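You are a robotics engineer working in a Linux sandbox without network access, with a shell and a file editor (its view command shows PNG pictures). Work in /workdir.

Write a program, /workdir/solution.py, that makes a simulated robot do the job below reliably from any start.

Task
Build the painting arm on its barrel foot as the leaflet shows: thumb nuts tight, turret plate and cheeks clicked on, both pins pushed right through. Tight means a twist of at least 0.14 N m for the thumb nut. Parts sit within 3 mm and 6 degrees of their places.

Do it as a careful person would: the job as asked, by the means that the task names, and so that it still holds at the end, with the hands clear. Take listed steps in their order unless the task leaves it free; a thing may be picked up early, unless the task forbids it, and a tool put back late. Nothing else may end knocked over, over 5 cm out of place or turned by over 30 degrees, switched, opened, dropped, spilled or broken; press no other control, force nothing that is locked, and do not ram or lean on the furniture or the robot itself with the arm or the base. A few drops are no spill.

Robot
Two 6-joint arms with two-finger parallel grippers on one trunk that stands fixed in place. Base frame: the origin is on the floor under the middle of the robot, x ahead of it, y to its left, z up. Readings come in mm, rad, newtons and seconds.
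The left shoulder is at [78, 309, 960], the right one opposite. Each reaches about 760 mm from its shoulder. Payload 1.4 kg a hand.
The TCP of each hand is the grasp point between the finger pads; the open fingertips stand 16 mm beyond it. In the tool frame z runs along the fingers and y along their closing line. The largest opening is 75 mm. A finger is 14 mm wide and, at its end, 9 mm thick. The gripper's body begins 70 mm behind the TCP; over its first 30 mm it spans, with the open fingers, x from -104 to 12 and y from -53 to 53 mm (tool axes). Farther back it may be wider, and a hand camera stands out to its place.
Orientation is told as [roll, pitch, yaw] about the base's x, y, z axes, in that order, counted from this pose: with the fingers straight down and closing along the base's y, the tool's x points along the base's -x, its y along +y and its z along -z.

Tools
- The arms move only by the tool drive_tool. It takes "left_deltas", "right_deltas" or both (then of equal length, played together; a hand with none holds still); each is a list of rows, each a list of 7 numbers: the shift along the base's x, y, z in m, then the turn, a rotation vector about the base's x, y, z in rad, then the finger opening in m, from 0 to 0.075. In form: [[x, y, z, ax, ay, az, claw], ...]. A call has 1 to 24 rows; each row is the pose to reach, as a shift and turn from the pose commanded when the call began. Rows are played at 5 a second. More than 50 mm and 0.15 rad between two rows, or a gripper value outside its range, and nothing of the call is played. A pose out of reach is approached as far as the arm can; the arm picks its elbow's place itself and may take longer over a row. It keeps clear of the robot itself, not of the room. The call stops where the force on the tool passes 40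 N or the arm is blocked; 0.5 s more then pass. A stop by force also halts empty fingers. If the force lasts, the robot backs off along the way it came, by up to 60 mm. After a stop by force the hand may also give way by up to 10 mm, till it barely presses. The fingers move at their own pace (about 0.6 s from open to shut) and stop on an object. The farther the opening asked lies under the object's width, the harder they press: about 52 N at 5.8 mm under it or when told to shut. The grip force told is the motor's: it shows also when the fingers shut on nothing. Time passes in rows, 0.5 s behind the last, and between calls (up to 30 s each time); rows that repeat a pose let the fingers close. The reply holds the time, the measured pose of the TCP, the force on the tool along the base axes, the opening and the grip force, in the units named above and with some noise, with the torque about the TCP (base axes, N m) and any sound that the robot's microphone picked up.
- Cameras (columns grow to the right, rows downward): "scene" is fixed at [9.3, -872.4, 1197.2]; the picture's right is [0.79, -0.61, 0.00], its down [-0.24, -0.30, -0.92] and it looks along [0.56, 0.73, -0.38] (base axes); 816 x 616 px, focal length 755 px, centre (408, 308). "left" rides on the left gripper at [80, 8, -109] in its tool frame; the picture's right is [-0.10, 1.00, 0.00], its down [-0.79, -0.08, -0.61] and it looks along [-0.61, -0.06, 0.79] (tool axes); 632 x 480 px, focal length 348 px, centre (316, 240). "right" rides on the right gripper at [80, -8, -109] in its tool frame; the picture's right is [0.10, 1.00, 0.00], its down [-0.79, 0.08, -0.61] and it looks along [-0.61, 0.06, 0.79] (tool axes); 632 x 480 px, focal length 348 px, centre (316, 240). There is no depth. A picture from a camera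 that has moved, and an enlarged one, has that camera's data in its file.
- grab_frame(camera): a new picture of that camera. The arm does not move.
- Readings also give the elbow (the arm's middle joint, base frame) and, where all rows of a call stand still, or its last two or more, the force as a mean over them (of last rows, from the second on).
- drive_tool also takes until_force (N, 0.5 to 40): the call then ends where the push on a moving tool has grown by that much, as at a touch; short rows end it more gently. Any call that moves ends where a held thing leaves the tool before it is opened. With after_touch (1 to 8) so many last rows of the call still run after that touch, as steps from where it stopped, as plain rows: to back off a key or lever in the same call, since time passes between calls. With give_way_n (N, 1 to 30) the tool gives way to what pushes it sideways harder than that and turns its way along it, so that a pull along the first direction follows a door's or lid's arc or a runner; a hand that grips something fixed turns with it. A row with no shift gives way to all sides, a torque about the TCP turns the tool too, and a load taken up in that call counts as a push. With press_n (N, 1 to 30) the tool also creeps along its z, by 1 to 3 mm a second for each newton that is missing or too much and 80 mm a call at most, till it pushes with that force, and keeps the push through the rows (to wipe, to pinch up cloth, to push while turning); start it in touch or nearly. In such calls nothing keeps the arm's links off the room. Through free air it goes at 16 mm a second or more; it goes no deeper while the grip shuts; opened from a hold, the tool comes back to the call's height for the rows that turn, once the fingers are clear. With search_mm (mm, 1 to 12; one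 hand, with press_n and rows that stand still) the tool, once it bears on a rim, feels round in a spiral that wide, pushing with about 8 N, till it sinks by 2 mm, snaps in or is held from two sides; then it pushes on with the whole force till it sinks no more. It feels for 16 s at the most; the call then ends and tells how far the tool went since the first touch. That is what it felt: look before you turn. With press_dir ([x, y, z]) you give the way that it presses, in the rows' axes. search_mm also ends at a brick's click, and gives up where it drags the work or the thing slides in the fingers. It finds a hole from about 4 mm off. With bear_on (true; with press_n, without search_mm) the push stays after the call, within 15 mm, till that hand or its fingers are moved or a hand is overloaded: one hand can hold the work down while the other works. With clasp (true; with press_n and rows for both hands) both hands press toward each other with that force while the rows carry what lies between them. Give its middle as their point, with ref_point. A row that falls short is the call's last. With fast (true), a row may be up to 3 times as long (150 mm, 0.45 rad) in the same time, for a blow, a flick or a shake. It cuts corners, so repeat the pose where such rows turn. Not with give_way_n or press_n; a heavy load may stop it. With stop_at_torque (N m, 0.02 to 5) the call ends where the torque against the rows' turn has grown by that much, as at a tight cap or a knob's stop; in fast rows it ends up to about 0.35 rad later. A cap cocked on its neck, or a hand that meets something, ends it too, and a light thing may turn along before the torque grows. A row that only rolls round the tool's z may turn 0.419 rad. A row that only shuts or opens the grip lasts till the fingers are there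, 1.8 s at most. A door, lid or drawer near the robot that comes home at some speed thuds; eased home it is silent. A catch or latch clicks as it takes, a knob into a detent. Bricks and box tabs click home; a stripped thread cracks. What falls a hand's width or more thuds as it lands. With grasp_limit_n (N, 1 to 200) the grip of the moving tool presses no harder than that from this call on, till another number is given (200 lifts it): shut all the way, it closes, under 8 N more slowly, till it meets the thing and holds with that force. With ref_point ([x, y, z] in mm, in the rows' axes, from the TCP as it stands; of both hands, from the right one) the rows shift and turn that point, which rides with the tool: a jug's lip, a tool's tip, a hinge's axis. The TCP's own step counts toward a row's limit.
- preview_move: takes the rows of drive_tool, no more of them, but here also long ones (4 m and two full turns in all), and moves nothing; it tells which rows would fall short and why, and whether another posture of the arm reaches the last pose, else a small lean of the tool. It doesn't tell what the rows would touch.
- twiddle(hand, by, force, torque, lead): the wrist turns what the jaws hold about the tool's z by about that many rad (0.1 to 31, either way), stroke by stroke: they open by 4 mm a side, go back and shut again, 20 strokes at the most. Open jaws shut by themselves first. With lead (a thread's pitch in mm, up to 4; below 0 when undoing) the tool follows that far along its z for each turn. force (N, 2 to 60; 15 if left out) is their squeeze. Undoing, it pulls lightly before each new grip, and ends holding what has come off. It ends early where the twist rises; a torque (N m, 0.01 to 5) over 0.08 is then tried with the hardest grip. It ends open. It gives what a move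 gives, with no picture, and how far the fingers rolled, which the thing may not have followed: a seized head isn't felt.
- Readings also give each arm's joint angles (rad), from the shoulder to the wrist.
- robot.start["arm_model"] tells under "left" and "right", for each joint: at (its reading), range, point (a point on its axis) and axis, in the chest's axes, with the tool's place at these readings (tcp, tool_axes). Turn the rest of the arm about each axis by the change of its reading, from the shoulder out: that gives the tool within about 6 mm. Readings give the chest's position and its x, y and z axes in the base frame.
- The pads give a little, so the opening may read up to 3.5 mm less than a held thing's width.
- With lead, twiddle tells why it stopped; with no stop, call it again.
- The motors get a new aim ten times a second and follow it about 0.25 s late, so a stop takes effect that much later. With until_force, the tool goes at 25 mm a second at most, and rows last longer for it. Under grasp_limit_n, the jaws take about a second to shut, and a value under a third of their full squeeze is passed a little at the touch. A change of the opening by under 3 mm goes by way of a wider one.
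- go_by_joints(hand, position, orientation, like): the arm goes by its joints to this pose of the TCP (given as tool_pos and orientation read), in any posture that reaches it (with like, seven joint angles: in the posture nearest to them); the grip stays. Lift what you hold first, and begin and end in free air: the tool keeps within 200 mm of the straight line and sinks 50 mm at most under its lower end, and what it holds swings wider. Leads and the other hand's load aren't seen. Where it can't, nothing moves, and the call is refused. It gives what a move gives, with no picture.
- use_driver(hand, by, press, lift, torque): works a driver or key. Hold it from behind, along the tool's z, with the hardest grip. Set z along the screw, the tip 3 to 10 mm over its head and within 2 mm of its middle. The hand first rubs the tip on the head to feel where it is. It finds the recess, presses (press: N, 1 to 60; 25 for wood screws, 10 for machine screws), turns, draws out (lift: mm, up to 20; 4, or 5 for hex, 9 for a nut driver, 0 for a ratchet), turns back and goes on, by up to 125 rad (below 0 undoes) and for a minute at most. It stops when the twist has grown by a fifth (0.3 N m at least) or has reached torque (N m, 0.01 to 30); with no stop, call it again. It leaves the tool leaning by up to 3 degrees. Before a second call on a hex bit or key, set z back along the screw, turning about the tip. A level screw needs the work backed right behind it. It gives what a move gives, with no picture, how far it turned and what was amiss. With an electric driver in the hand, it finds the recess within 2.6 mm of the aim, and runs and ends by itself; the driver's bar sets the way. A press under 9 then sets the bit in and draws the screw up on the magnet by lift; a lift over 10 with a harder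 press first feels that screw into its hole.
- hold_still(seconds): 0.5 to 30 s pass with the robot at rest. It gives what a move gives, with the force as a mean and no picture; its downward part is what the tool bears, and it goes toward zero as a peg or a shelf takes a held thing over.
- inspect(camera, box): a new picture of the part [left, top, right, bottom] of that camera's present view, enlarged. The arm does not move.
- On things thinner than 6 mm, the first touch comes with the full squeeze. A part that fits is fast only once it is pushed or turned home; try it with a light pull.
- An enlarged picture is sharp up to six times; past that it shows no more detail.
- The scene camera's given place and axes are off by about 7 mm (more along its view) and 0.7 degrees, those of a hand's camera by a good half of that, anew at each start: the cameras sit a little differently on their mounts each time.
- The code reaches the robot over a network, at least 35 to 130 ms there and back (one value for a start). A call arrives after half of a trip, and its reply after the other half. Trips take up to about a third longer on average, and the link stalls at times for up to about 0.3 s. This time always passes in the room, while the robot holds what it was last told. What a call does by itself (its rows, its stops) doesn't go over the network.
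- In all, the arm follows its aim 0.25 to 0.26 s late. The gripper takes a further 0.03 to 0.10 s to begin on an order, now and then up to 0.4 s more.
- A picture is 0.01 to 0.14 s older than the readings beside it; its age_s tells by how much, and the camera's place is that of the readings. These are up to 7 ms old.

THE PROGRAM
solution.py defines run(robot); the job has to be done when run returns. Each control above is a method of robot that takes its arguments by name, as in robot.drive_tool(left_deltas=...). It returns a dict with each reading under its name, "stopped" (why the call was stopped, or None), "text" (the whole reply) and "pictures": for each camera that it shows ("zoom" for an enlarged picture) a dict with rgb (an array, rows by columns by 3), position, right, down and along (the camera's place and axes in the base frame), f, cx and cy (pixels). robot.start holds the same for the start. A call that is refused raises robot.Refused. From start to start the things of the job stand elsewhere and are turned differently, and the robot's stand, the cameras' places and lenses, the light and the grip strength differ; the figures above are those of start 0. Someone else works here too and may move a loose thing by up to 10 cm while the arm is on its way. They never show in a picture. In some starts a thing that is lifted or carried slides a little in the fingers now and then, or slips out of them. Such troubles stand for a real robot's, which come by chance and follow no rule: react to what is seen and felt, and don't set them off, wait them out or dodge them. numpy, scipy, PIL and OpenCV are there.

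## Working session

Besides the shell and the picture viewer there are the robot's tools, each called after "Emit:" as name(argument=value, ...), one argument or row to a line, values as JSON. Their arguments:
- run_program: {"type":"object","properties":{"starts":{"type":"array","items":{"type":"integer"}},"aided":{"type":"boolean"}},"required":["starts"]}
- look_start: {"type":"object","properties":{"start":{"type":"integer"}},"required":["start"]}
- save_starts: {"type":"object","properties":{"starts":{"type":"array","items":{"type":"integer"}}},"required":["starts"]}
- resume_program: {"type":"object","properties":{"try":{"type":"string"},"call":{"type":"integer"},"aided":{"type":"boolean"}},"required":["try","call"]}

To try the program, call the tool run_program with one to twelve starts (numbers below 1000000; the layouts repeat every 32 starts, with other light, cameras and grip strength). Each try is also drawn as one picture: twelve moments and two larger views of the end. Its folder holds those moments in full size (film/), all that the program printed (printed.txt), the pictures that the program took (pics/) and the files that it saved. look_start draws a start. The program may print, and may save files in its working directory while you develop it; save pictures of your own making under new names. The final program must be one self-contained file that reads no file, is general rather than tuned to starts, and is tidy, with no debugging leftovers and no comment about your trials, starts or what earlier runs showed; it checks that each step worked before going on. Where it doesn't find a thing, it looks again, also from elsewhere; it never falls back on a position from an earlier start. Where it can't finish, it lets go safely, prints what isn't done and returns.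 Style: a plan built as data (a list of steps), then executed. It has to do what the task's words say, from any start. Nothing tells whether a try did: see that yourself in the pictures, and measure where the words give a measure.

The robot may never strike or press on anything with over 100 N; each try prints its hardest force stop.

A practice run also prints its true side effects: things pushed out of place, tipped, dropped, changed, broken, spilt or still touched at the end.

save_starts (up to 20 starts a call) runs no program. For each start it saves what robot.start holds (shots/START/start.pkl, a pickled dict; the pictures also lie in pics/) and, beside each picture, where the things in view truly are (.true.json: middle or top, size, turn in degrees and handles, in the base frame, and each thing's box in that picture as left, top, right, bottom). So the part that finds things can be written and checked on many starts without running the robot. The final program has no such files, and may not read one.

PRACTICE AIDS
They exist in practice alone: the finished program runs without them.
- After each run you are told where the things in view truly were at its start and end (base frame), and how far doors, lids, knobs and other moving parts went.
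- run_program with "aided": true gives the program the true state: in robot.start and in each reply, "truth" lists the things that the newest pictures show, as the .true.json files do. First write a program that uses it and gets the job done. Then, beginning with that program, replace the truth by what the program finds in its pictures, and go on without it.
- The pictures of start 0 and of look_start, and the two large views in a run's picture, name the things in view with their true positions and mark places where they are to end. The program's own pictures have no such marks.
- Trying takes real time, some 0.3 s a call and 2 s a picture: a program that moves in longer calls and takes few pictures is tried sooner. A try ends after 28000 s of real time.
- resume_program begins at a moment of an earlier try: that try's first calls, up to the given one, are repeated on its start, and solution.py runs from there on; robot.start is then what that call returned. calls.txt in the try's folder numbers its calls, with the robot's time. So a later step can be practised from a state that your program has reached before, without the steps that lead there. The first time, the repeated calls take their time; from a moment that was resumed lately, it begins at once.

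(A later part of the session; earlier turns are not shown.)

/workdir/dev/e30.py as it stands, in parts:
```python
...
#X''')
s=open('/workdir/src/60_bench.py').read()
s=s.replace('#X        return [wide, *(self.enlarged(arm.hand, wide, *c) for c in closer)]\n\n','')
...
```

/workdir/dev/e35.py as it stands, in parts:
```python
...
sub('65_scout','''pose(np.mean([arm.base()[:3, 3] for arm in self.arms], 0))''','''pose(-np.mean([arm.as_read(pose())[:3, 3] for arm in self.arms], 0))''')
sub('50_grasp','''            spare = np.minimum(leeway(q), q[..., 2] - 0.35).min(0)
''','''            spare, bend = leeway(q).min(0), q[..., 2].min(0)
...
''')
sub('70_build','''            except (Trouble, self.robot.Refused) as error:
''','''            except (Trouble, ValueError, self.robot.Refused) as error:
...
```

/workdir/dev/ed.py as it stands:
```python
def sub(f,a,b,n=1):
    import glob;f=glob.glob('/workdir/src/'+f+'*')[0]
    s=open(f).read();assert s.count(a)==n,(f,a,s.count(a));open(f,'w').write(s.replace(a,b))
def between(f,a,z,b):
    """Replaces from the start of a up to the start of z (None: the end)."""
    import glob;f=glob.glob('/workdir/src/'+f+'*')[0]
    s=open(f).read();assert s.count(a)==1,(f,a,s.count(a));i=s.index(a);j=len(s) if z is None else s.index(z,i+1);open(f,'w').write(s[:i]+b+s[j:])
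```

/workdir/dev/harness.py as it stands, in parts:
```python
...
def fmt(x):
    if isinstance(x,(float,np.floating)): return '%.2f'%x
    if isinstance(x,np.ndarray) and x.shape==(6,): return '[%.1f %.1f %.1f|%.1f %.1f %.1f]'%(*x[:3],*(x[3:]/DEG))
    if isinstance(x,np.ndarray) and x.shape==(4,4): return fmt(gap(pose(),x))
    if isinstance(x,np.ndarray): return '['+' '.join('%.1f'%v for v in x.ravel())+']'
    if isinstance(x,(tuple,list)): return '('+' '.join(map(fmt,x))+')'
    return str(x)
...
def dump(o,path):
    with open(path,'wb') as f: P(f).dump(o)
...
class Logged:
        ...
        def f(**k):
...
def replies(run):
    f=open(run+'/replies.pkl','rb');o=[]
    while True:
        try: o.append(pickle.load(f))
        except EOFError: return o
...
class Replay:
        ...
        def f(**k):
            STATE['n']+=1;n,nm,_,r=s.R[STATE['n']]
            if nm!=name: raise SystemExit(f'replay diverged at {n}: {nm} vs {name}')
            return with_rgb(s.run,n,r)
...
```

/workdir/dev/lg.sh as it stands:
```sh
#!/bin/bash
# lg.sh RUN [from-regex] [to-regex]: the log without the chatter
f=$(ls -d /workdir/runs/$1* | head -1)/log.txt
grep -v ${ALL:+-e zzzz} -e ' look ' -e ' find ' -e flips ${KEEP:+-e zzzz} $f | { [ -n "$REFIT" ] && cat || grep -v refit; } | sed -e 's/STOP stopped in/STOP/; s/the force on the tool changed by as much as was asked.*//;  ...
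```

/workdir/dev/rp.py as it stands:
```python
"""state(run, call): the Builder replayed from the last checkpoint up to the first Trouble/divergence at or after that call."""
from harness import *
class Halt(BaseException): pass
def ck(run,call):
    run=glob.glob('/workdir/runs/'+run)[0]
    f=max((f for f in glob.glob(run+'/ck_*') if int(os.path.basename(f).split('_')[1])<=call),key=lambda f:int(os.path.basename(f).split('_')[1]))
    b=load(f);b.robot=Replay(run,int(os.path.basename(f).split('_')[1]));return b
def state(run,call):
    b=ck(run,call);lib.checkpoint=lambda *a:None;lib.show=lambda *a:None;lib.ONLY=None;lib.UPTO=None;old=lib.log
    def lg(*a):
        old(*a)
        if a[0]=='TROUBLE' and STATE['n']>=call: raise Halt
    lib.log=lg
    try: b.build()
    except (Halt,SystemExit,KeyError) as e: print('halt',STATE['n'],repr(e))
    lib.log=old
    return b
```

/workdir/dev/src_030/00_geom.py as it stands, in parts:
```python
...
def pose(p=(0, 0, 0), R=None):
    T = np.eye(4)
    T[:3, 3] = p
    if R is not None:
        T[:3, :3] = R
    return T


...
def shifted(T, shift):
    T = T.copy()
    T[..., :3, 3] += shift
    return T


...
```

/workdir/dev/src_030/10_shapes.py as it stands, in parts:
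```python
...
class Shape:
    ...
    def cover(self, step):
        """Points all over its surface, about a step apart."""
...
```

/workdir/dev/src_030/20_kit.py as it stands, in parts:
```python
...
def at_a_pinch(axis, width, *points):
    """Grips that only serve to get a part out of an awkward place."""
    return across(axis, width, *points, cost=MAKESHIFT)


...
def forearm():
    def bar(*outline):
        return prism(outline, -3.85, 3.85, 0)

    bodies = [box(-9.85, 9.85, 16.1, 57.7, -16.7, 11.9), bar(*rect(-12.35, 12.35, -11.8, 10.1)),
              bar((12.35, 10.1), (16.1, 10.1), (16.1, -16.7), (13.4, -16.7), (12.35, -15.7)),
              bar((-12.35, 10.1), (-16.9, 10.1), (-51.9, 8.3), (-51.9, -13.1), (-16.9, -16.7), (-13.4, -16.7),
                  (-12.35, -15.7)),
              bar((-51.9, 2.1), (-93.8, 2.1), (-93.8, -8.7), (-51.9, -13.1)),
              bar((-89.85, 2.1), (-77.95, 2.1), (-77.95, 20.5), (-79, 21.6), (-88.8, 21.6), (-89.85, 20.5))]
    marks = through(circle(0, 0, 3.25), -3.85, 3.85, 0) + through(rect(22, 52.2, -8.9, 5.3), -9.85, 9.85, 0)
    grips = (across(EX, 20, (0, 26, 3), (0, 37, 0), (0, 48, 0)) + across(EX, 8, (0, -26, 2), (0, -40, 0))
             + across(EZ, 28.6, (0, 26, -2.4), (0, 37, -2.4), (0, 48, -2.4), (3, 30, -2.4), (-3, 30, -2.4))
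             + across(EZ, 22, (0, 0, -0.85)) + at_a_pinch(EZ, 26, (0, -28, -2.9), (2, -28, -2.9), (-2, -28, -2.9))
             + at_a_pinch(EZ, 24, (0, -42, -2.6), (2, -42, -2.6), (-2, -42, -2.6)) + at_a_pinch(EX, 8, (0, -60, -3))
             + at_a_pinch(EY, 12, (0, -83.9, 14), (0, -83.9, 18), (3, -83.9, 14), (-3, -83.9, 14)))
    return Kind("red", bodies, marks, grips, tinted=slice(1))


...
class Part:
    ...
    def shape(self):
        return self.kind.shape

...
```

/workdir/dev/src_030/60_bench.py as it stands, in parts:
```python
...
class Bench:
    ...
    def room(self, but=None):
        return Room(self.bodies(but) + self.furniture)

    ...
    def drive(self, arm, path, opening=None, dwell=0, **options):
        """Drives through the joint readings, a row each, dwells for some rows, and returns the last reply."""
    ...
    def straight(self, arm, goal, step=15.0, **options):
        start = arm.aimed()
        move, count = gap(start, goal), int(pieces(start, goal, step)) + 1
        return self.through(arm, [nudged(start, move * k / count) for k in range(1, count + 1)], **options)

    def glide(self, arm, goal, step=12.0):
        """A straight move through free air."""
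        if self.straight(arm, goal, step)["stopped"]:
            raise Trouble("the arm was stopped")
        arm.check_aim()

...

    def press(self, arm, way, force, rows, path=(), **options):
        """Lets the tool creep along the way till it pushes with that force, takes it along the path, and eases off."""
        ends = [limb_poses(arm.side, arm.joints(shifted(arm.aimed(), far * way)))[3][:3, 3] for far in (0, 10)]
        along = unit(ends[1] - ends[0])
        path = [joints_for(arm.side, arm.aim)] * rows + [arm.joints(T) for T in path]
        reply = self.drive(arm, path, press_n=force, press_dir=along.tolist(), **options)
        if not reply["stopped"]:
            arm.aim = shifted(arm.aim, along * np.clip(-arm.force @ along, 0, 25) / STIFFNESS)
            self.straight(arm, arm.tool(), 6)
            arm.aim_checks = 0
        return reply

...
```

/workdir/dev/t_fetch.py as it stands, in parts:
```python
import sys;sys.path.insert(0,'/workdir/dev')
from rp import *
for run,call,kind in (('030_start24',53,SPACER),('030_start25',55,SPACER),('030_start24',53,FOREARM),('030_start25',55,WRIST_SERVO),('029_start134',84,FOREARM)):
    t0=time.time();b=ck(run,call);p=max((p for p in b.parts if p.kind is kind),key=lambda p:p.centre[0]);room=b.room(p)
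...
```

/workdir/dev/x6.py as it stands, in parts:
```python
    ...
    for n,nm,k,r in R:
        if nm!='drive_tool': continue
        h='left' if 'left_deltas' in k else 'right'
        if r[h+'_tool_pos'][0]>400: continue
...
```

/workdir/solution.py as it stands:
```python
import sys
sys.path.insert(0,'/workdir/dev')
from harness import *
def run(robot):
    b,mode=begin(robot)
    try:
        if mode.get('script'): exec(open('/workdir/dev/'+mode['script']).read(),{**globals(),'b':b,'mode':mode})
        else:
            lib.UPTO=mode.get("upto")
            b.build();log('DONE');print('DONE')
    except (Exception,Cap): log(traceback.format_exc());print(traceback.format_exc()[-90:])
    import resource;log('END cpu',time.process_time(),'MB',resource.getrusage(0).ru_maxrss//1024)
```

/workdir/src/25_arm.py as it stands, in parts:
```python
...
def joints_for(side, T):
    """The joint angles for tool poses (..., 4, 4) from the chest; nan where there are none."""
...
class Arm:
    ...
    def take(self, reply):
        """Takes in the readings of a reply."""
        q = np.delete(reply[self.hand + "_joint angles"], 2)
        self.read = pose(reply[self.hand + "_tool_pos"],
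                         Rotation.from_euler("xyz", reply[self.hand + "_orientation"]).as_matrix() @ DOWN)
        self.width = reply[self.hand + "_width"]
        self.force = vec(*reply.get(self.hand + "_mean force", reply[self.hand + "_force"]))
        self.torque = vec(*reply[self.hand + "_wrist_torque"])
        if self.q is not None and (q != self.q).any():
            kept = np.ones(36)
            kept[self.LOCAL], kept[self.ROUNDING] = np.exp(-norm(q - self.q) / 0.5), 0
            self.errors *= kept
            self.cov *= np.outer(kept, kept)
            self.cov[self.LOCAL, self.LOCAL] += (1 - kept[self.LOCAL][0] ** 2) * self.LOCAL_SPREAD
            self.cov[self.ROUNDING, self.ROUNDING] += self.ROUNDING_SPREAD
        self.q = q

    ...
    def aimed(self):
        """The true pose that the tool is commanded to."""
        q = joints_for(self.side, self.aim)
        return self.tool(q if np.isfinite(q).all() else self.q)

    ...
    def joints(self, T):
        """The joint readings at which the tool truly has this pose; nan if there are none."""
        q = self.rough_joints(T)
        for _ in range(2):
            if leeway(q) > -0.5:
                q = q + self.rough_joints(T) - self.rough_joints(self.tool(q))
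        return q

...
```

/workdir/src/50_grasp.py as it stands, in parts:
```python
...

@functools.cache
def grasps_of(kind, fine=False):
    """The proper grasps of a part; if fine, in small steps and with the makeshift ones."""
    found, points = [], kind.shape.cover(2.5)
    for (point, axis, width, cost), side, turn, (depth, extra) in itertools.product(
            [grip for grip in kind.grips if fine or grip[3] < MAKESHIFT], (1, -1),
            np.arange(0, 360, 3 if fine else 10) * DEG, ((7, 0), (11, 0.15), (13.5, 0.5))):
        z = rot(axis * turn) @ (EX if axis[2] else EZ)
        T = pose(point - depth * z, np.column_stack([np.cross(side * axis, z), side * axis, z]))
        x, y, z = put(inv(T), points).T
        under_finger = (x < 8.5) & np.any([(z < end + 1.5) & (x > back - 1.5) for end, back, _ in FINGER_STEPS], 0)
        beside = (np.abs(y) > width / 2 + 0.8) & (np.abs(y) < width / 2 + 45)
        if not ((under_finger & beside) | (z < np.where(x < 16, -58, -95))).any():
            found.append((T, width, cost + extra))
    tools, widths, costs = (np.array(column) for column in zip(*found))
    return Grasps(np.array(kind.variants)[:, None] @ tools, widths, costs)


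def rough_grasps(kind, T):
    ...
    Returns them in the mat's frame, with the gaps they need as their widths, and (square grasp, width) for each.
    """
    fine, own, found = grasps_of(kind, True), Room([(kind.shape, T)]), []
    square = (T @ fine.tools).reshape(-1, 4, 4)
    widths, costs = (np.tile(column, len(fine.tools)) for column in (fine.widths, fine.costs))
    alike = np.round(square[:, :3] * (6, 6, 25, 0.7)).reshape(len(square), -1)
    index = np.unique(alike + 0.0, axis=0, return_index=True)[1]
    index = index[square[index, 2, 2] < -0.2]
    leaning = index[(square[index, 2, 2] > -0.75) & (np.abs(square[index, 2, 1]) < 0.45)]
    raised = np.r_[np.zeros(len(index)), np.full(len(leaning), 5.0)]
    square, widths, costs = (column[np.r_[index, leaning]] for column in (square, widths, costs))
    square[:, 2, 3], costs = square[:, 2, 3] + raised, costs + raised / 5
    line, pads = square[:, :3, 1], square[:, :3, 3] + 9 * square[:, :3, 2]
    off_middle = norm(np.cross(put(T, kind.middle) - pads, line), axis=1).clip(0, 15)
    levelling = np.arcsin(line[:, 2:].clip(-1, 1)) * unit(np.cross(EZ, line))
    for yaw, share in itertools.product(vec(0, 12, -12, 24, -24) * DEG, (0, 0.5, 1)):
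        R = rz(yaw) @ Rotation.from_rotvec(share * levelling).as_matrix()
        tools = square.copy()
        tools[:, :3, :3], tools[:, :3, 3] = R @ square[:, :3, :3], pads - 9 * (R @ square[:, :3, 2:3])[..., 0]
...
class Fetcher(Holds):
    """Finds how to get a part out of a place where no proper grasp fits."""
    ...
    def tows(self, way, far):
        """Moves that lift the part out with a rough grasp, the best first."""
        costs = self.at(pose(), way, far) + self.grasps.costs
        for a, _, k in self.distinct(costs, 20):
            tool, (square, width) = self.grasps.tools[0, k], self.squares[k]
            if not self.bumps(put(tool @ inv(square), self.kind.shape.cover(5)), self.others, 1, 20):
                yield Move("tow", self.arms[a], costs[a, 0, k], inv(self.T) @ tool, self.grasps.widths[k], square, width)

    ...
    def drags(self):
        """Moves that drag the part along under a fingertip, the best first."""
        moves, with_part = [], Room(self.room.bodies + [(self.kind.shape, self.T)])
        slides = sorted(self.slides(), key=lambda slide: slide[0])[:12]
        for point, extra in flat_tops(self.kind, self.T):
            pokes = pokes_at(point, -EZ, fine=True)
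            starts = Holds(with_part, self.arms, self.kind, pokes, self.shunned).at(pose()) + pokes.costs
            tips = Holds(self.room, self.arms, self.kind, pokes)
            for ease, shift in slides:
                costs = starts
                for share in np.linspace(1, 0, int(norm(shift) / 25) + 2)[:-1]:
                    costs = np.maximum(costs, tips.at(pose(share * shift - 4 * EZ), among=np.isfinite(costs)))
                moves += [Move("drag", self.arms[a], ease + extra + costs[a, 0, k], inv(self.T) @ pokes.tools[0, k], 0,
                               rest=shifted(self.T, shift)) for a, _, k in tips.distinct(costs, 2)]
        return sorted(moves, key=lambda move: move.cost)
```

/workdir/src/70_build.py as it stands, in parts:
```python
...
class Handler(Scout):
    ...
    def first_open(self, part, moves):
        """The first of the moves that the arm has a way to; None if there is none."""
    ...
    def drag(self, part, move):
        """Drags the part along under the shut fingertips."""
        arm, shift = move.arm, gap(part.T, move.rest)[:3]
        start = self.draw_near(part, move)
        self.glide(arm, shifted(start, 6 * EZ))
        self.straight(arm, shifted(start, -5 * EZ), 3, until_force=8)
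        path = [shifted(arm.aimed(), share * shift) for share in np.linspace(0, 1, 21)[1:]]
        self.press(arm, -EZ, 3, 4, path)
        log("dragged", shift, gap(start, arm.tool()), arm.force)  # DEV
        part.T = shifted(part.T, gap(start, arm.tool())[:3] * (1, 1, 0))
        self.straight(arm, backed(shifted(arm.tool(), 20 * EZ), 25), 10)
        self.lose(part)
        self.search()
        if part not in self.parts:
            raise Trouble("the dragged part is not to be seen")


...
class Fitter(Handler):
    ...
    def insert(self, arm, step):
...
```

```bash
cd /workdir && cat > dev/e36.py <<'EOF'
from ed import *
sub('50_grasp','''@functools.cache
def grasps_of(''','''def between_pads(points, tool, width):
    """Whether both pads bear on the part that has these points on its surface."""
    x, y, z = put(inv(tool), points).T
    y = y[(np.abs(x) < 6.2) & (np.abs(z - 5) < 10.5)]
    return min(y.max(initial=0), -y.min(initial=0)) > width / 2 - 2


@functools.cache
def grasps_of(''')
sub('50_grasp','''        if not ((under_finger & beside) | (z < np.where(x < 16, -58, -95))).any():
''','''        in_the_way = (under_finger & beside) | (z < np.where(x < 16, -58, -95))
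        if not in_the_way.any() and (cost < MAKESHIFT or between_pads(points, T, width)):
''')
sub('50_grasp','''    leaning = index[(square[index, 2, 2] > -0.75) & (np.abs(square[index, 2, 1]) < 0.45)]
''','''    points = put(T, kind.shape.cover(2.5))
    leaning = [k for k in index if square[k, 2, 2] > -0.75 and abs(square[k, 2, 1]) < 0.45
               and between_pads(points, shifted(square[k], 5 * EZ), widths[k])]
''')
sub('50_grasp','''(column[np.r_[index, leaning]] for''','''(column[[*index, *leaning]] for''')
sub('20_kit','''(3, -83.9, 14), (-3, -83.9, 14)))
''','''(3, -83.9, 14), (-3, -83.9, 14))
             + at_a_pinch(EY, 41.6, *[(side * x, 36.9, -2.4) for x in (9, 11, 12, 13, 14) for side in (1, -1)]))
''')
EOF
python dev/e36.py; sed -i "s/^for run,call,kind in (\(.*\)):/for run,call,kind in (\1)[int(sys.argv[1]):]:/" dev/t_fetch.py; python dev/t_fetch.py 2
cat > dev/x5.py <<'EOF'
import sys;sys.path.insert(0,'/workdir/dev')
from rp import *
b=ck('030_start24',53);p=next(p for p in b.parts if p.kind is FOREARM)
for dy in (80,120,160):
    T=shifted(p.T,dy*EY);p0=p.T;p.T=T;f=Fetcher(b.room(p),b.arms,FOREARM,T)
    for m in list(f.tows(-EZ,20))[:3]:
        G=T@m.grasp;print(dy,' tow',round(m.cost,1),m.arm.hand,fmt(G),round(m.gap),m.width,b.first_open(p,[m]) is not None,'elbow',fmt(m.arm.joints(G)[2]),'lowest',fmt(put(G,FINGER_TIP.hull*(1,0,1))[:,2].min()),'top',fmt(put(T,p.shape.hull)[:,2].max()))
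    p.T=p0
EOF
python dev/x5.py
```

```text
== 030_start24 FOREARM [158.0 -272.7 -3.2|116.2 -16.5 114.6] proper 0 tows 0 6845
 slides [(1.1, '[0.0 50.0]'), (1.2, '[0.0 80.0]'), (1.9, '[0.0 120.0]'), (2.7, '[-0.0 -120.0]'), (3.0, '[-0.0 -160.0]'), (3.3, '[0.0 160.0]'), (3.8, '[-0.0 -20.0]'), (4.4, '[7.7 -18.5]')]
 top [154.5 -276.4 0.9] 1 27
 top [140.3 -296.1 8.3] 4 42
 top [158.1 -251.5 -0.4] 3 24
 drag 2.5 right [148.6 -271.6 21.0|23.2 131.5 -20.3] [0.0 50.0 0.0] True elbow 0.83
 drag 2.5 right [149.0 -275.8 22.5|-70.1 127.8 -45.9] [0.0 50.0 0.0] True elbow 0.88
 drag 2.5 right [151.9 -249.5 20.1|-3.0 136.2 -8.4] [0.0 50.0 0.0] True elbow 0.82
 time 14
== 030_start25 WRIST_SERVO [174.4 -265.8 -11.6|0.6 -1.2 -69.2] proper 0 tows 0 9906
 slides [(-0.9, '[-61.2 -147.8]'), (-0.7, '[0.0 20.0]'), (-0.6, '[-61.2 -147.8]'), (-0.5, '[-61.2 -147.8]'), (-0.5, '[-7.7 18.5]'), (-0.3, '[-19.1 46.2]'), (-0.3, '[7.7 18.5]'), (-0.2, '[-35.4 -35.4]')]
 top [176.5 -268.6 17.3] 2 26
 drag 0.8 right [173.5 -267.5 39.4|-121.9 89.4 -35.5] [0.0 20.0 0.0] True elbow 0.74
 drag 0.9 right [167.8 -266.6 37.4|-64.8 118.1 -55.9] [0.0 20.0 0.0] True elbow 0.84
 drag 1.1 right [173.5 -267.5 39.4|-121.9 89.4 -35.5] [-7.7 18.5 0.0] True elbow 0.74
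 time 9
== 029_start134 FOREARM [147.2 -164.3 0.2|119.6 18.3 -121.1] proper 0 tows 33 8598
 tow 3.0 right [149.7 -202.8 20.7|-16.0 131.8 10.5] 42 True elbow 0.79
 tow 3.8 right [99.6 -90.7 19.0|-16.9 137.7 9.8] 12 True elbow 0.85
 tow 6.8 right [149.4 -200.0 20.7|11.7 131.8 -1.8] 56 True elbow 0.77
 slides [(0.9, '[-7.7 -18.5]'), (1.1, '[-7.7 18.5]'), (1.1, '[-0.0 -20.0]'), (1.1, '[0.0 20.0]'), (1.4, '[7.7 -18.5]'), (1.5, '[7.7 18.5]'), (2.1, '[0.0 50.0]'), (2.6, '[0.0 80.0]')]
 top [150.5 -168.7 3.8] 14 27
 top [163.3 -190.0 8.7] 11 26
 top [148.9 -143.6 4.8] 15 26
 drag 2.2 right [147.9 -170.5 25.9|111.1 106.3 40.3] [-7.7 -18.5 0.0] True elbow 0.79
 drag 2.2 right [143.0 -167.5 23.8|-11.5 131.6 -5.1] [-7.7 -18.5 0.0] True elbow 0.79
 drag 2.4 right [141.7 -145.5 25.0|-17.3 131.1 7.7] [-7.7 -18.5 0.0] True elbow 0.80
 time 10
80  tow 2.7 right [135.4 -222.4 21.0|21.9 137.1 -12.8] 42 41.6 True elbow 0.84 lowest 4.17 top 10.01
80  tow 6.4 right [135.5 -224.9 21.4|-7.1 140.9 -2.0] 56 41.6 True elbow 0.81 lowest 4.35 top 10.01
120  tow 2.7 right [135.4 -182.4 21.0|21.9 137.1 -12.8] 42 41.6 True elbow 0.80 lowest 4.17 top 10.01
120  tow 6.4 right [135.5 -184.9 21.4|-7.1 140.9 -2.0] 56 41.6 True elbow 0.82 lowest 4.35 top 10.01
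160  tow 3.4 right [135.0 -142.3 21.5|21.3 134.1 -13.3] 42 41.6 True elbow 0.86 lowest 5.00 top 10.01
160  tow 6.4 right [135.5 -144.9 21.4|-7.1 140.9 -2.0] 56 41.6 True elbow 0.78 lowest 4.35 top 10.01
```

```bash
cd /workdir && python - <<'EOF'
import json,time
json.dump({"cap":500,"until":time.time()+1200,"upto":"battery"},open('/workdir/dev/mode.json','w'))
EOF
python dev/t_plan.py 2>&1 | tail -3 | cut -c1-200
```

```text
(no output)
```

Emit:
run_program(
  starts=[24,25,6],
)

```text
start 24: the program ran to its end; ended at 370 s after 211 calls; force stops 0; side effects: none; picture: runs/031_start24/film.png
truly, at the start (base frame, mm): base servo middle [409.0, -18.0, 782.0], turned -63.0 degrees; battery middle [426.0, 257.0, 753.0], turned 5.0 degrees; spacer middle [691.0, -83.0, 746.0], turned -111.0 degrees; spacer middle [387.0, 107.0, 758.0], turned -169.0 degrees; bridge plate middle [525.0, 20.0, 762.0], turned -90.0 degrees; bearing ring middle [530.0, 100.0, 763.0], turned -90.0 degrees; upper link middle [640.0, -425.0, 809.0], turned -90.0 degrees; forearm middle [726.0, -362.0, 748.0], turned 71.0 degrees; shoulder pin middle [446.0, -235.0, 767.0], turned -90.0 degrees; elbow pin middle [440.0, -295.0, 767.0], turned -90.0 degrees; wrist block middle [551.0, -228.0, 763.0], turned 28.0 degrees; wrist servo middle [540.0, -389.0, 767.0], turned 44.0 degrees; pink wrist brush middle [480.0, -415.0, 799.0], turned -90.0 degrees; thumb nut middle [480.0, 135.0, 758.0], turned -90.0 degrees; thumb nut middle [486.0, 272.0, 746.0], turned -99.0 degrees; turret plate middle [630.0, 82.0, 765.0], turned -90.0 degrees
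truly, at the end (base frame, mm): base servo middle [409.0, -18.0, 782.0], turned -63.0 degrees; battery middle [426.0, 257.0, 753.0], turned 5.0 degrees; spacer middle [566.0, -316.0, 759.0], turned -90.0 degrees; spacer middle [387.0, 107.0, 758.0], turned -169.0 degrees; bridge plate middle [525.0, 20.0, 762.0], turned -90.0 degrees; bearing ring middle [530.0, 100.0, 763.0], turned -90.0 degrees; upper link middle [640.0, -425.0, 809.0], turned -90.0 degrees; forearm middle [436.0, -121.0, 760.0], turned 63.0 degrees; shoulder pin middle [446.0, -235.0, 767.0], turned -90.0 degrees; elbow pin middle [440.0, -295.0, 767.0], turned -90.0 degrees; wrist block middle [551.0, -228.0, 763.0], turned 28.0 degrees; wrist servo middle [540.0, -389.0, 767.0], turned 44.0 degrees; pink wrist brush middle [480.0, -415.0, 799.0], turned -90.0 degrees; turret plate middle [630.0, 82.0, 765.0], turned -90.0 degrees; shoulder cheek middle [555.0, 175.0, 780.0], turned -90.0 degrees; shoulder cheek middle [630.0, 175.0, 780.0], turned -90.0 degrees
DONE

start 25: the program ran to its end; ended at 331 s after 173 calls; force stops 0; side effects: none; picture: runs/031_start25/film.png
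truly, at the start (base frame, mm): base servo middle [605.0, 367.0, 770.0], turned 133.0 degrees; battery middle [359.0, 134.0, 764.0], turned 34.0 degrees; spacer middle [393.0, 191.0, 758.0], turned 148.0 degrees; spacer middle [736.0, 106.0, 746.0], turned 136.0 degrees; bridge plate middle [525.0, 120.0, 762.0], turned -90.0 degrees; bearing ring middle [530.0, 200.0, 763.0], turned -90.0 degrees; upper link middle [640.0, -325.0, 809.0], turned -90.0 degrees; forearm middle [558.0, -259.0, 771.0], turned -102.0 degrees; shoulder pin middle [446.0, -135.0, 767.0], turned -90.0 degrees; elbow pin middle [440.0, -195.0, 767.0], turned -90.0 degrees; wrist block middle [557.0, -114.0, 763.0], turned -90.0 degrees; wrist servo middle [734.0, -271.0, 755.0], turned -160.0 degrees; pink wrist brush middle [480.0, -315.0, 799.0], turned -90.0 degrees; thumb nut middle [464.0, 211.0, 758.0], turned 174.0 degrees; thumb nut middle [472.0, 307.0, 758.0], turned -117.0 degrees; turret plate middle [630.0, 182.0, 765.0], turned -90.0 degrees
truly, at the end (base frame, mm): base servo middle [605.0, 367.0, 770.0], turned 133.0 degrees; battery middle [359.0, 134.0, 764.0], turned 34.0 degrees; spacer middle [393.0, 191.0, 758.0], turned 148.0 degrees; spacer middle [431.0, 59.0, 758.0], turned 103.0 degrees; bridge plate middle [521.0, 121.0, 762.0], turned -90.0 degrees; bearing ring middle [530.0, 200.0, 763.0], turned -90.0 degrees; upper link middle [640.0, -325.0, 809.0], turned -90.0 degrees; forearm middle [558.0, -259.0, 771.0], turned -102.0 degrees; shoulder pin middle [446.0, -135.0, 767.0], turned -90.0 degrees; elbow pin middle [440.0, -195.0, 767.0], turned -90.0 degrees; wrist block middle [557.0, -114.0, 763.0], turned -90.0 degrees; wrist servo middle [734.0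, -271.0, 755.0], turned -160.0 degrees; pink wrist brush middle [480.0, -315.0, 799.0], turned -90.0 degrees; thumb nut middle [464.0, 211.0, 758.0], turned 174.0 degrees; thumb nut middle [472.0, 307.0, 758.0], turned -117.0 degrees; turret plate middle [588.0, 216.0, 762.0], turned -88.0 degrees
DONE

start 6: the program ran to its end; ended at 223 s after 111 calls; force stops 0; side effects: none; picture: runs/031_start6/film.png
truly, at the start (base frame, mm): base servo middle [485.0, 348.0, 770.0], turned -41.0 degrees; battery middle [439.0, -93.0, 776.0], turned -124.0 degrees; spacer middle [446.0, 38.0, 758.0], turned 67.0 degrees; spacer middle [692.0, 318.0, 746.0], turned -7.0 degrees; bridge plate middle [525.0, 120.0, 762.0], turned -90.0 degrees; bearing ring middle [530.0, 200.0, 763.0], turned -90.0 degrees; upper link middle [640.0, -325.0, 809.0], turned -90.0 degrees; forearm middle [700.0, -153.0, 753.0], turned 105.0 degrees; shoulder pin middle [446.0, -135.0, 767.0], turned -90.0 degrees; elbow pin middle [440.0, -195.0, 767.0], turned -90.0 degrees; wrist block middle [354.0, -15.0, 756.0], turned 79.0 degrees; wrist servo middle [519.0, -278.0, 767.0], turned -95.0 degrees; pink wrist brush middle [480.0, -315.0, 799.0], turned -90.0 degrees; thumb nut middle [480.0, 235.0, 758.0], turned -90.0 degrees; thumb nut middle [480.0, 285.0, 758.0], turned -90.0 degrees; turret plate middle [630.0, 182.0, 765.0], turned -90.0 degrees
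truly, at the end (base frame, mm): base servo middle [485.0, 348.0, 770.0], turned -41.0 degrees; battery middle [439.0, -93.0, 776.0], turned -124.0 degrees; spacer middle [446.0, 38.0, 758.0], turned 67.0 degrees; spacer middle [581.0, 427.0, 746.0], turned 0.0 degrees; bridge plate middle [525.0, 120.0, 762.0], turned -90.0 degrees; bearing ring middle [530.0, 200.0, 763.0], turned -90.0 degrees; upper link middle [640.0, -325.0, 809.0], turned -90.0 degrees; forearm middle [434.0, 179.0, 760.0], turned 87.0 degrees; shoulder pin middle [446.0, -135.0, 767.0], turned -90.0 degrees; elbow pin middle [440.0, -195.0, 767.0], turned -90.0 degrees; wrist block middle [354.0, -15.0, 756.0], turned 79.0 degrees; wrist servo middle [519.0, -278.0, 767.0], turned -95.0 degrees; pink wrist brush middle [480.0, -315.0, 799.0], turned -90.0 degrees; thumb nut middle [480.0, 235.0, 758.0], turned -90.0 degrees; thumb nut middle [480.0, 285.0, 758.0], turned -90.0 degrees; turret plate middle [630.0, 182.0, 765.0], turned -90.0 degrees
DONE
```

```bash
cd /workdir && W=170 dev/lg.sh 031_start25 'CHECKPOINT prepare' | grep -v 'ready\|creep'; echo; W=170 dev/lg.sh 031_start24 'CHECKPOINT prepare' | grep -v 'ready\|creep'; echo;  W=170 dev/lg.sh 031_start6 'CHECKPOINT prepare' | grep 'plan\|TROUBLE\|dragged\|closed\|lifted'
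```

```text
55 CHECKPOINT prepare cpu 36
55 plan drag left 1.40 0.00 0 [140.4 147.1 -11.7|-0.0 -0.2 0.7] [169.3 111.8 21.4|-98.9 98.9 -44.0]
67 dragged [-35.4 35.4 0.0] [-21.1 31.2 -0.5|-1.2 -5.0 -0.2] [5.1 -2.4 3.8]
68 LOST SPACER [154.7 142.8 -11.9|0.4 -0.5 -1.7]
83 FOUND SPACER [180.7 110.6 -11.6|0.1 -0.4 -1.0]
83 plan drag left 2.29 0.00 0 [150.0 184.5 -11.6|0.1 -0.4 -1.0] [174.6 113.0 21.5|113.4 75.8 33.7]
87 REVIEW TURRET 0.67 0.06 0.04
87 LOST TURRET [70.0 180.0 8.0|0.0 0.0 0.0]
87 TROUBLE near spacer a part has been moved
103 FOUND TURRET [29.3 214.5 4.9|-0.3 -9.4 2.5]
103 plan drag left 2.36 0.00 0 [134.5 129.7 -11.6|0.1 -0.4 -1.0] [173.5 113.5 21.0|110.1 73.6 35.9]
115 dragged [-46.2 19.1 0.0] [-26.8 12.5 -10.4|-1.4 -7.9 -0.5] [3.4 -1.3 4.2]
116 LOST SPACER [153.5 123.4 -11.6|-0.2 -0.0 -0.3]
137 FOUND SPACER [134.6 127.3 -11.9|0.2 0.1 -1.9]
137 plan tow left 3.28 15 15.00 None [125.1 127.6 8.7|2.3 135.1 -0.7]
146 at grasp [-1.9 -0.7 -2.8|0.3 0.2 -0.6] [-4.9 1.3 0.9]
147 at grasp [-0.3 0.6 0.2|-0.1 0.2 0.1] [3.5 0.0 -0.2]
148 closed 15 13.40 [-1.3 0.9 -0.9|-0.1 0.4 0.2] [-1.6 0.6 1.2]
151 lifted 13.40 [1.0 0.0 -0.1|-0.4 1.0 0.4]
166 put down [0.3 -0.4 -0.3|-0.1 -0.0 0.3] [-4.7 3.5 8.5]
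173 CHECKPOINT battery cpu 147
173 DONE
173 END cpu 147.35 MB 374

53 CHECKPOINT prepare cpu 36
53 plan drag right 2.93 0.00 0 [131.0 -137.9 -12.0|0.4 0.0 -1.2] [124.5 17.6 20.5|43.2 137.1 62.2]
65 dragged [-0.0 -160.0 0.0] [3.4 -152.2 -6.2|2.8 -1.6 0.8] [5.5 0.7 2.9]
66 LOST SPACER [134.5 -130.3 -11.9|0.1 -0.8 -1.3]
82 FOUND SPACER [127.6 -123.5 -12.1|0.1 0.4 0.6]
82 plan drag right -0.97 0.00 0 [146.1 -131.1 -12.1|0.1 0.4 0.6] [122.4 -123.0 20.7|-21.3 138.4 -1.1]
93 dragged [18.5 -7.7 0.0] [18.9 -6.7 -15.4|0.4 -0.1 0.0] [-5.9 -0.5 1.5]
94 LOST SPACER [146.3 -130.5 -11.9|0.2 0.1 -1.1]
107 FOUND SPACER [140.2 -132.0 -4.6|15.3 -89.4 15.2]
107 plan tow right 3.16 15 15.00 None [132.1 -134.9 7.5|-23.2 136.0 9.0]
116 at grasp [-2.2 0.8 -2.4|0.2 0.2 -0.2] [-4.5 -0.2 1.9]
117 at grasp [-0.1 -1.6 0.0|0.2 -0.1 -0.4] [2.3 -0.3 -0.1]
118 closed 15 13.40 [0.2 0.0 1.4|0.3 -0.1 -0.2] [1.8 0.0 1.4]
123 lifted 13.40 [-0.4 -0.1 -0.7|0.2 0.5 0.2]
138 put down [0.2 0.1 0.2|0.1 0.0 0.1] [-1.4 -0.1 3.6]
145 plan drag right 2.56 0.00 0 [158.0 -222.7 -3.2|116.2 -16.5 114.6] [148.6 -271.6 20.9|23.2 131.5 -20.3]
157 dragged [0.0 50.0 0.0] [9.0 43.7 -5.1|-1.4 -2.8 -0.9] [5.2 -1.0 2.8]
158 LOST FOREARM [166.8 -229.1 -3.0|116.2 -16.6 114.7]
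173 FOUND FOREARM [156.7 -226.4 -3.6|116.0 -16.7 114.7]
173 plan tow right 2.65 41.60 41.60 None [134.1 -256.2 20.4|22.1 136.9 -12.7]
183 at grasp [-0.6 0.7 -1.2|-0.1 0.5 0.3] [-6.1 0.8 0.6]
184 closed 41.60 40.60 [-1.5 0.3 -1.2|-0.0 0.4 0.1] [-1.4 -0.1 1.1]
189 lifted 40.60 [1.0 0.1 0.4|-0.1 0.7 -0.5]
204 put down [-0.5 -0.4 0.5|0.2 0.2 0.0] [-2.9 -1.7 6.0]
211 CHECKPOINT battery cpu 167
211 DONE
211 END cpu 166.78 MB 349

53 plan drag left -1.68 0.00 0 [19.3 436.4 -12.0|0.3 -0.1 1.7] [127.0 326.4 20.5|35.4 132.2 -14.3]
64 dragged [-113.1 113.1 0.0] [-97.7 107.8 -5.0|-0.9 -4.3 -1.7] [2.3 -0.9 4.2]
78 plan tow right 3.03 41.60 41.60 None [149.8 -202.8 20.8|-15.9 132.1 10.5]
88 closed 41.60 40.40 [-0.5 -0.8 0.4|-0.1 0.1 -0.1] [-3.6 -0.4 0.7]
91 lifted 40.40 [0.2 0.2 -0.8|0.1 0.5 0.0]
```

View /workdir/runs/031_start25/film.png

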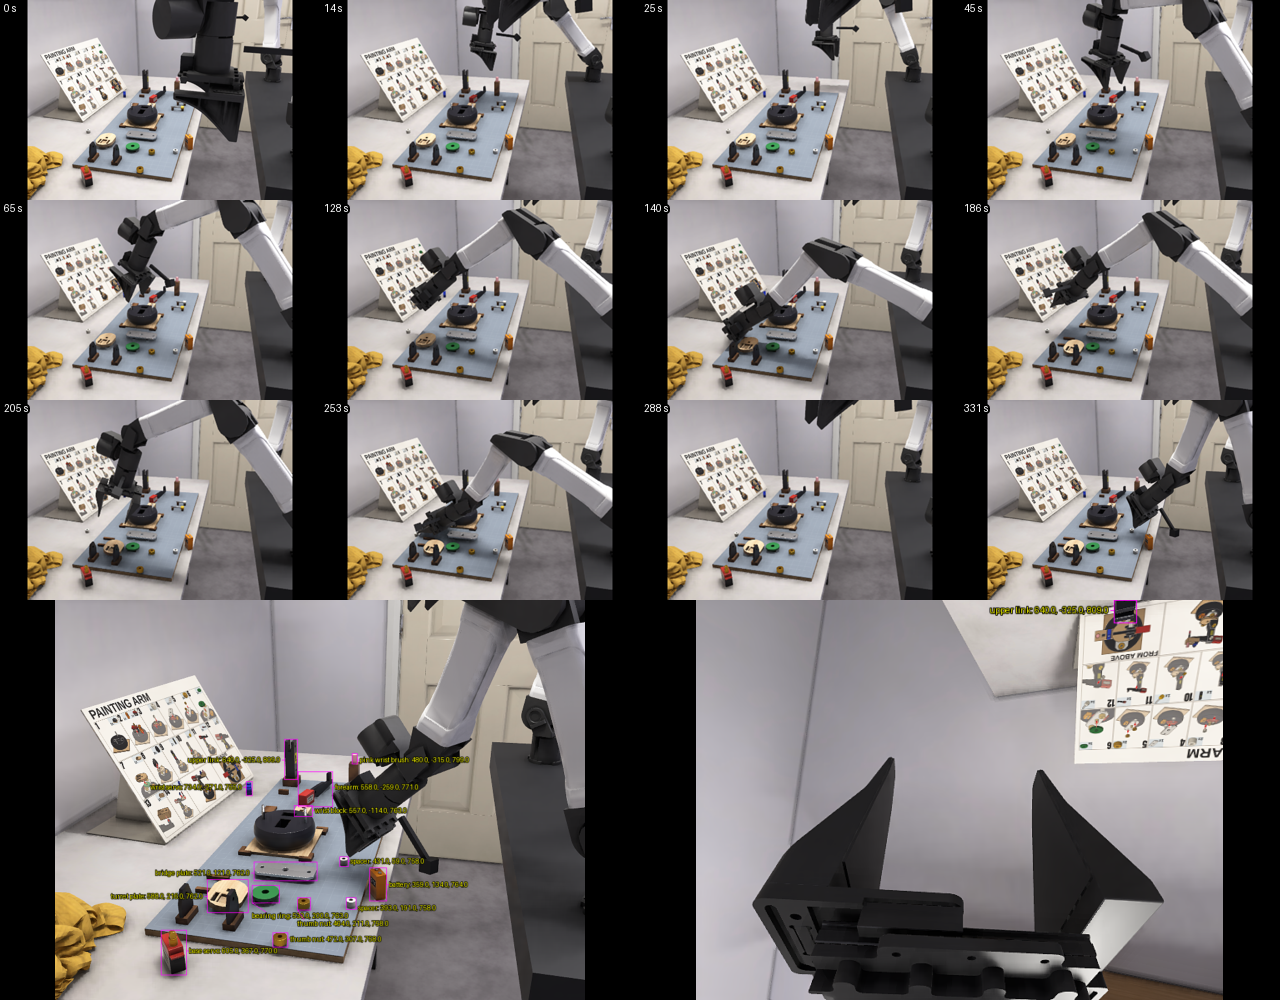

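```bash
cd /workdir && cat > dev/x5.py <<'EOF'
import sys;sys.path.insert(0,'/workdir/dev')
from rp import *
for run,lo,hi in (('031_start25',63,68),('031_start25',111,116),('031_start24',61,66),('031_start24',89,94),('031_start6',60,65)):
    print(run)
    for n,nm,k,r in replies('runs/'+run):
        if nm=='drive_tool' and lo<=n<=hi:
            h='left' if 'left_deltas' in k else 'right'
            print(' ',n,len(k[h+'_deltas']),np.round(np.array(k[h+'_deltas'][-1][:3])*1e3),k.get('press_n',''),r[h+'_tool_pos'],np.round(np.array(r[h+'_orientation'])/DEG,1),'F',r[h+'_force'],'q',np.round(np.delete(r[h+'_joint angles'],2),2)[1:4],(r['stopped'] or '')[:20],[l[:150] for l in r['text'].split('\n') if 'press' in l or 'crept' in l])
EOF
python dev/x5.py
```

```text
031_start25
  64 8 [ 46.   1. -53.]  [736.3, 108.0, 774.0] [-47.1  -0.5  87.9] F [-4.4, 1.4, 0.6] q [1.38 0.72 0.24]  []
  65 4 [ -1.   0. -12.]  [734.6, 108.6, 761.6] [-46.5  -0.4  87.4] F [-0.4, 0.9, 1.3] q [1.4  0.71 0.23]  []
  66 24 [-36.  35.  -1.] 3 [716.2, 136.4, 764.7] [-52.5   0.5  86.6] F [4.5, -3.7, 6.7] q [ 1.23  1.16 -0.16]  []
  67 3 [0. 0. 4.]  [713.2, 138.8, 763.7] [-51.6   0.4  86.7] F [4.8, -3.1, 4.7] q [ 1.22  1.17 -0.14]  []
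  68 7 [-23.   4.  34.]  [676.2, 148.4, 775.7] [-45.5  -0.5  87.1] F [2.4, -1.6, -1.4] q [ 1.06  1.35 -0.06]  []
031_start25
  112 8 [ 43. -18. -53.]  [740.5, 110.0, 773.3] [  50.4   -0.1 -112.1] F [-4.5, 2.7, 0.7] q [1.39 0.75 0.12]  []
  113 4 [ -0.   0. -11.]  [739.1, 109.8, 762.8] [  49.9   -0.1 -112.1] F [-2.8, 0.8, 1.4] q [1.41 0.75 0.12]  []
  114 24 [-47.  19.  -1.] 3 [714.6, 121.6, 755.1] [  58.5    1.3 -112.2] F [4.7, -1.6, 5.9] q [ 1.27  1.21 -0.36]  []
  115 3 [0. 0. 3.]  [713.5, 122.0, 755.5] [  58.1    1.4 -112.3] F [2.3, -1.2, 4.3] q [ 1.27  1.22 -0.35]  []
  116 6 [-22.   8.  32.]  [676.8, 136.3, 760.4] [  51.5    0.5 -112.3] F [3.1, 0.5, -2.0] q [ 1.11  1.42 -0.29]  []
031_start24
  62 8 [ 32.  34. -53.]  [685.7, -81.6, 788.1] [ 53.8 -10.  -39.3] F [-5.6, -1.1, 1.8] q [1.32 0.83 0.13]  []
  63 5 [ -1.   0. -12.]  [682.9, -80.2, 776.2] [ 53.5  -9.8 -39.3] F [0.6, 0.4, 1.4] q [1.34 0.85 0.1 ]  []
  64 24 [   1. -162.   -3.] 3 [688.9, -236.1, 770.3] [ 56.   -9.8 -38.9] F [-3.3, 2.2, 5.4] q [1.38 0.79 0.21]  []
  65 3 [-0. -0.  3.]  [688.2, -236.3, 771.2] [ 55.9  -9.8 -39. ] F [5.3, 1.3, 2.5] q [1.37 0.8  0.21]  []
  66 7 [-15. -15.  34.]  [668.5, -256.2, 791.2] [ 52.6  -9.5 -39.5] F [4.6, -0.4, -2.0] q [1.23 0.96 0.25]  []
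031_start24
  90 8 [ 38.   4. -56.]  [685.0, -223.9, 788.2] [ -9.6 -41.9  19.2] F [-3.7, 0.3, 0.8] q [1.13 1.   0.27]  []
  91 4 [ -0.   0. -12.]  [683.6, -223.0, 775.8] [ -9.4 -41.5  19.2] F [0.0, -0.1, 1.5] q [1.15 1.   0.25]  []
  92 24 [19. -8.  0.] 3 [701.4, -226.8, 763.4] [ -8.4 -41.7  18.4] F [-7.9, 1.0, 5.2] q [1.28 0.8  0.32]  []
  93 3 [-0. -0.  3.]  [702.4, -229.7, 764.0] [ -8.7 -41.8  18.3] F [-6.5, 0.3, 1.7] q [1.28 0.8  0.32]  []
  94 7 [-15.  -5.  40.]  [685.4, -235.1, 798.5] [ -9.3 -41.3  18.2] F [4.0, 0.9, -0.7] q [1.12 0.97 0.32]  []
031_start6
  61 8 [ 36. -23. -56.]  [690.9, 320.9, 777.0] [  0.1 -43.9 -34.1] F [-4.0, -0.3, -0.5] q [1.29 0.7  0.52]  []
  62 4 [ -0.  -0. -11.]  [691.1, 320.0, 766.4] [  0.2 -44.  -34.2] F [2.0, 0.2, 1.9] q [1.31 0.72 0.49]  []
  63 24 [-113.  112.   -0.] 3 [592.1, 426.6, 763.2] [  1.7 -48.  -37.1] F [2.9, -0.5, 4.0] q [0.97 1.42 0.2 ]  []
  64 3 [0. 0. 2.]  [591.4, 427.3, 763.8] [  1.6 -47.9 -37. ] F [2.7, -1.7, 3.7] q [0.97 1.42 0.2 ]  []
  65 7 [-16.  11.  37.]  [561.5, 440.4, 788.2] [ -0.8 -44.2 -34. ] F [3.3, 1.1, -0.6] q [0.87 1.47 0.34]  []
```

```bash
cd /workdir && ls runs/031_start25 | head -20; sed -n 60,68p runs/031_start25/calls.txt | cut -c1-400; cat dev/build.py; cat > dev/e37.py <<'EOF'
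from ed import *
between('70_build','''        self.glide(arm, shifted(start, 6 * EZ))
''','''        log("dragged"''','''        give = 5 + 10 * (1 - start[2, 2] ** 2)    # the more the tool leans, the more its wrist gives way
        self.glide(arm, shifted(start, 6 * EZ))
        self.straight(arm, shifted(start, -(4 + give) * EZ), 3)
        self.straight(arm, shifted(arm.aimed(), shift), 5)
''')
sub('50_grasp','tips.at(pose(share * shift - 4 * EZ)','tips.at(pose(share * shift - 6 * EZ)')
sub('50_grasp','np.linspace(1, 0, int(norm(shift) / 25) + 2)[:-1]','np.linspace(1, 0, int(norm(shift) / 20) + 2)')
sub('60_bench','''    def press(self, arm, way, force, rows, path=(), **options):
        """Lets the tool creep along the way till it pushes with that force, takes it along the path, and eases off."""
''','''    def press(self, arm, way, force, rows, **options):
        """Lets the tool creep along the way till it pushes with that force, and eases off."""
''')
sub('60_bench','''        path = [joints_for(arm.side, arm.aim)] * rows + [arm.joints(T) for T in path]
        reply = self.drive(arm, path, press_n''','''        reply = self.drive(arm, [], None, rows, press_n''')
EOF
python dev/e37.py; python dev/t_fetch.py 0 | grep '==\|drag'
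```

```text
calls.txt
ck_173_cf9d425b0165.pkl
ck_55_71b1199e4622.pkl
film
film.png
log.txt
ov
pics
printed.txt
replies.pkl
solution.py
60 129.9 s hold_still
61 130.0 s grab_frame
62 130.1 s inspect
63 130.2 s inspect
64 132.8 s drive_tool
65 134.2 s drive_tool
66 139.6 s drive_tool
67 140.8 s drive_tool
68 142.8 s drive_tool
"""Writes the self-contained program."""
import glob,re,sys
text=''.join(open(f).read().strip('\n')+'\n\n\n' for f in sorted(glob.glob('/workdir/src/[0-9]*.py')))
lines=[l.replace('#FINAL ','') for l in text.split('\n') if not l.rstrip().endswith('# DEV')]
out='\n'.join(lines).replace('except Trouble as error:\n                    if way_out','except Trouble:\n                    if way_out').rstrip('\n')+'\n'
assert not re.search(r'(?<![.\w])(log|show|checkpoint|resync|ONLY|UPTO|name_of)\(|DEV',out)
compile(out,'solution','exec');open(sys.argv[1] if sys.argv[1:] else '/workdir/solution.py','w').write(out);print(len(out.split('\n')),'lines')
== 030_start24 SPACER [131.0 22.1 -12.0|0.4 0.0 -2.3] proper 0 tows 0 42455
 drag 3.7 right [125.3 18.4 21.0|44.3 140.5 58.2] [-0.0 -160.0 0.0] True elbow 0.64
 drag 3.7 right [125.3 18.4 21.0|44.3 140.5 58.2] [-0.0 -120.0 0.0] True elbow 0.64
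 drag 4.1 right [125.3 18.4 21.0|44.3 140.5 58.2] [-0.0 -160.0 0.0] True elbow 0.64
== 030_start25 SPACER [175.8 111.7 -11.7|0.0 -0.2 0.2] proper 0 tows 0 44280
 drag 3.1 left [169.2 110.2 21.3|-88.8 105.8 -39.5] [-46.2 19.1 0.0] True elbow 0.64
 drag 4.3 left [170.3 112.4 21.7|124.1 68.1 35.8] [-46.2 19.1 0.0] True elbow 0.56
 drag 4.6 left [169.1 111.1 21.3|-82.4 112.4 -42.9] [-46.2 -19.1 0.0] True elbow 0.60
== 030_start24 FOREARM [158.0 -272.7 -3.2|116.2 -16.5 114.6] proper 0 tows 0 6845
 drag 2.5 right [148.6 -271.6 21.0|23.2 131.5 -20.3] [0.0 50.0 0.0] True elbow 0.83
 drag 2.5 right [149.0 -275.8 22.5|-70.1 127.8 -45.9] [0.0 50.0 0.0] True elbow 0.88
 drag 2.5 right [151.9 -249.5 20.1|-3.0 136.2 -8.4] [0.0 50.0 0.0] True elbow 0.82
== 030_start25 WRIST_SERVO [174.4 -265.8 -11.6|0.6 -1.2 -69.2] proper 0 tows 0 9906
 drag 0.9 right [167.8 -266.6 37.4|-64.8 118.1 -55.9] [0.0 20.0 0.0] True elbow 0.84
 drag 0.9 right [173.5 -267.5 39.4|-121.9 89.4 -35.5] [0.0 20.0 0.0] True elbow 0.74
 drag 1.1 right [173.5 -267.5 39.4|-121.9 89.4 -35.5] [-7.7 18.5 0.0] True elbow 0.74
== 029_start134 FOREARM [147.2 -164.3 0.2|119.6 18.3 -121.1] proper 0 tows 33 8598
 drag 2.2 right [147.9 -170.5 25.9|111.1 106.3 40.3] [-7.7 -18.5 0.0] True elbow 0.79
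 drag 2.2 right [143.0 -167.5 23.8|-11.5 131.6 -5.1] [-7.7 -18.5 0.0] True elbow 0.79
 drag 2.4 right [141.7 -145.5 25.0|-17.3 131.1 7.7] [-7.7 -18.5 0.0] True elbow 0.80
```

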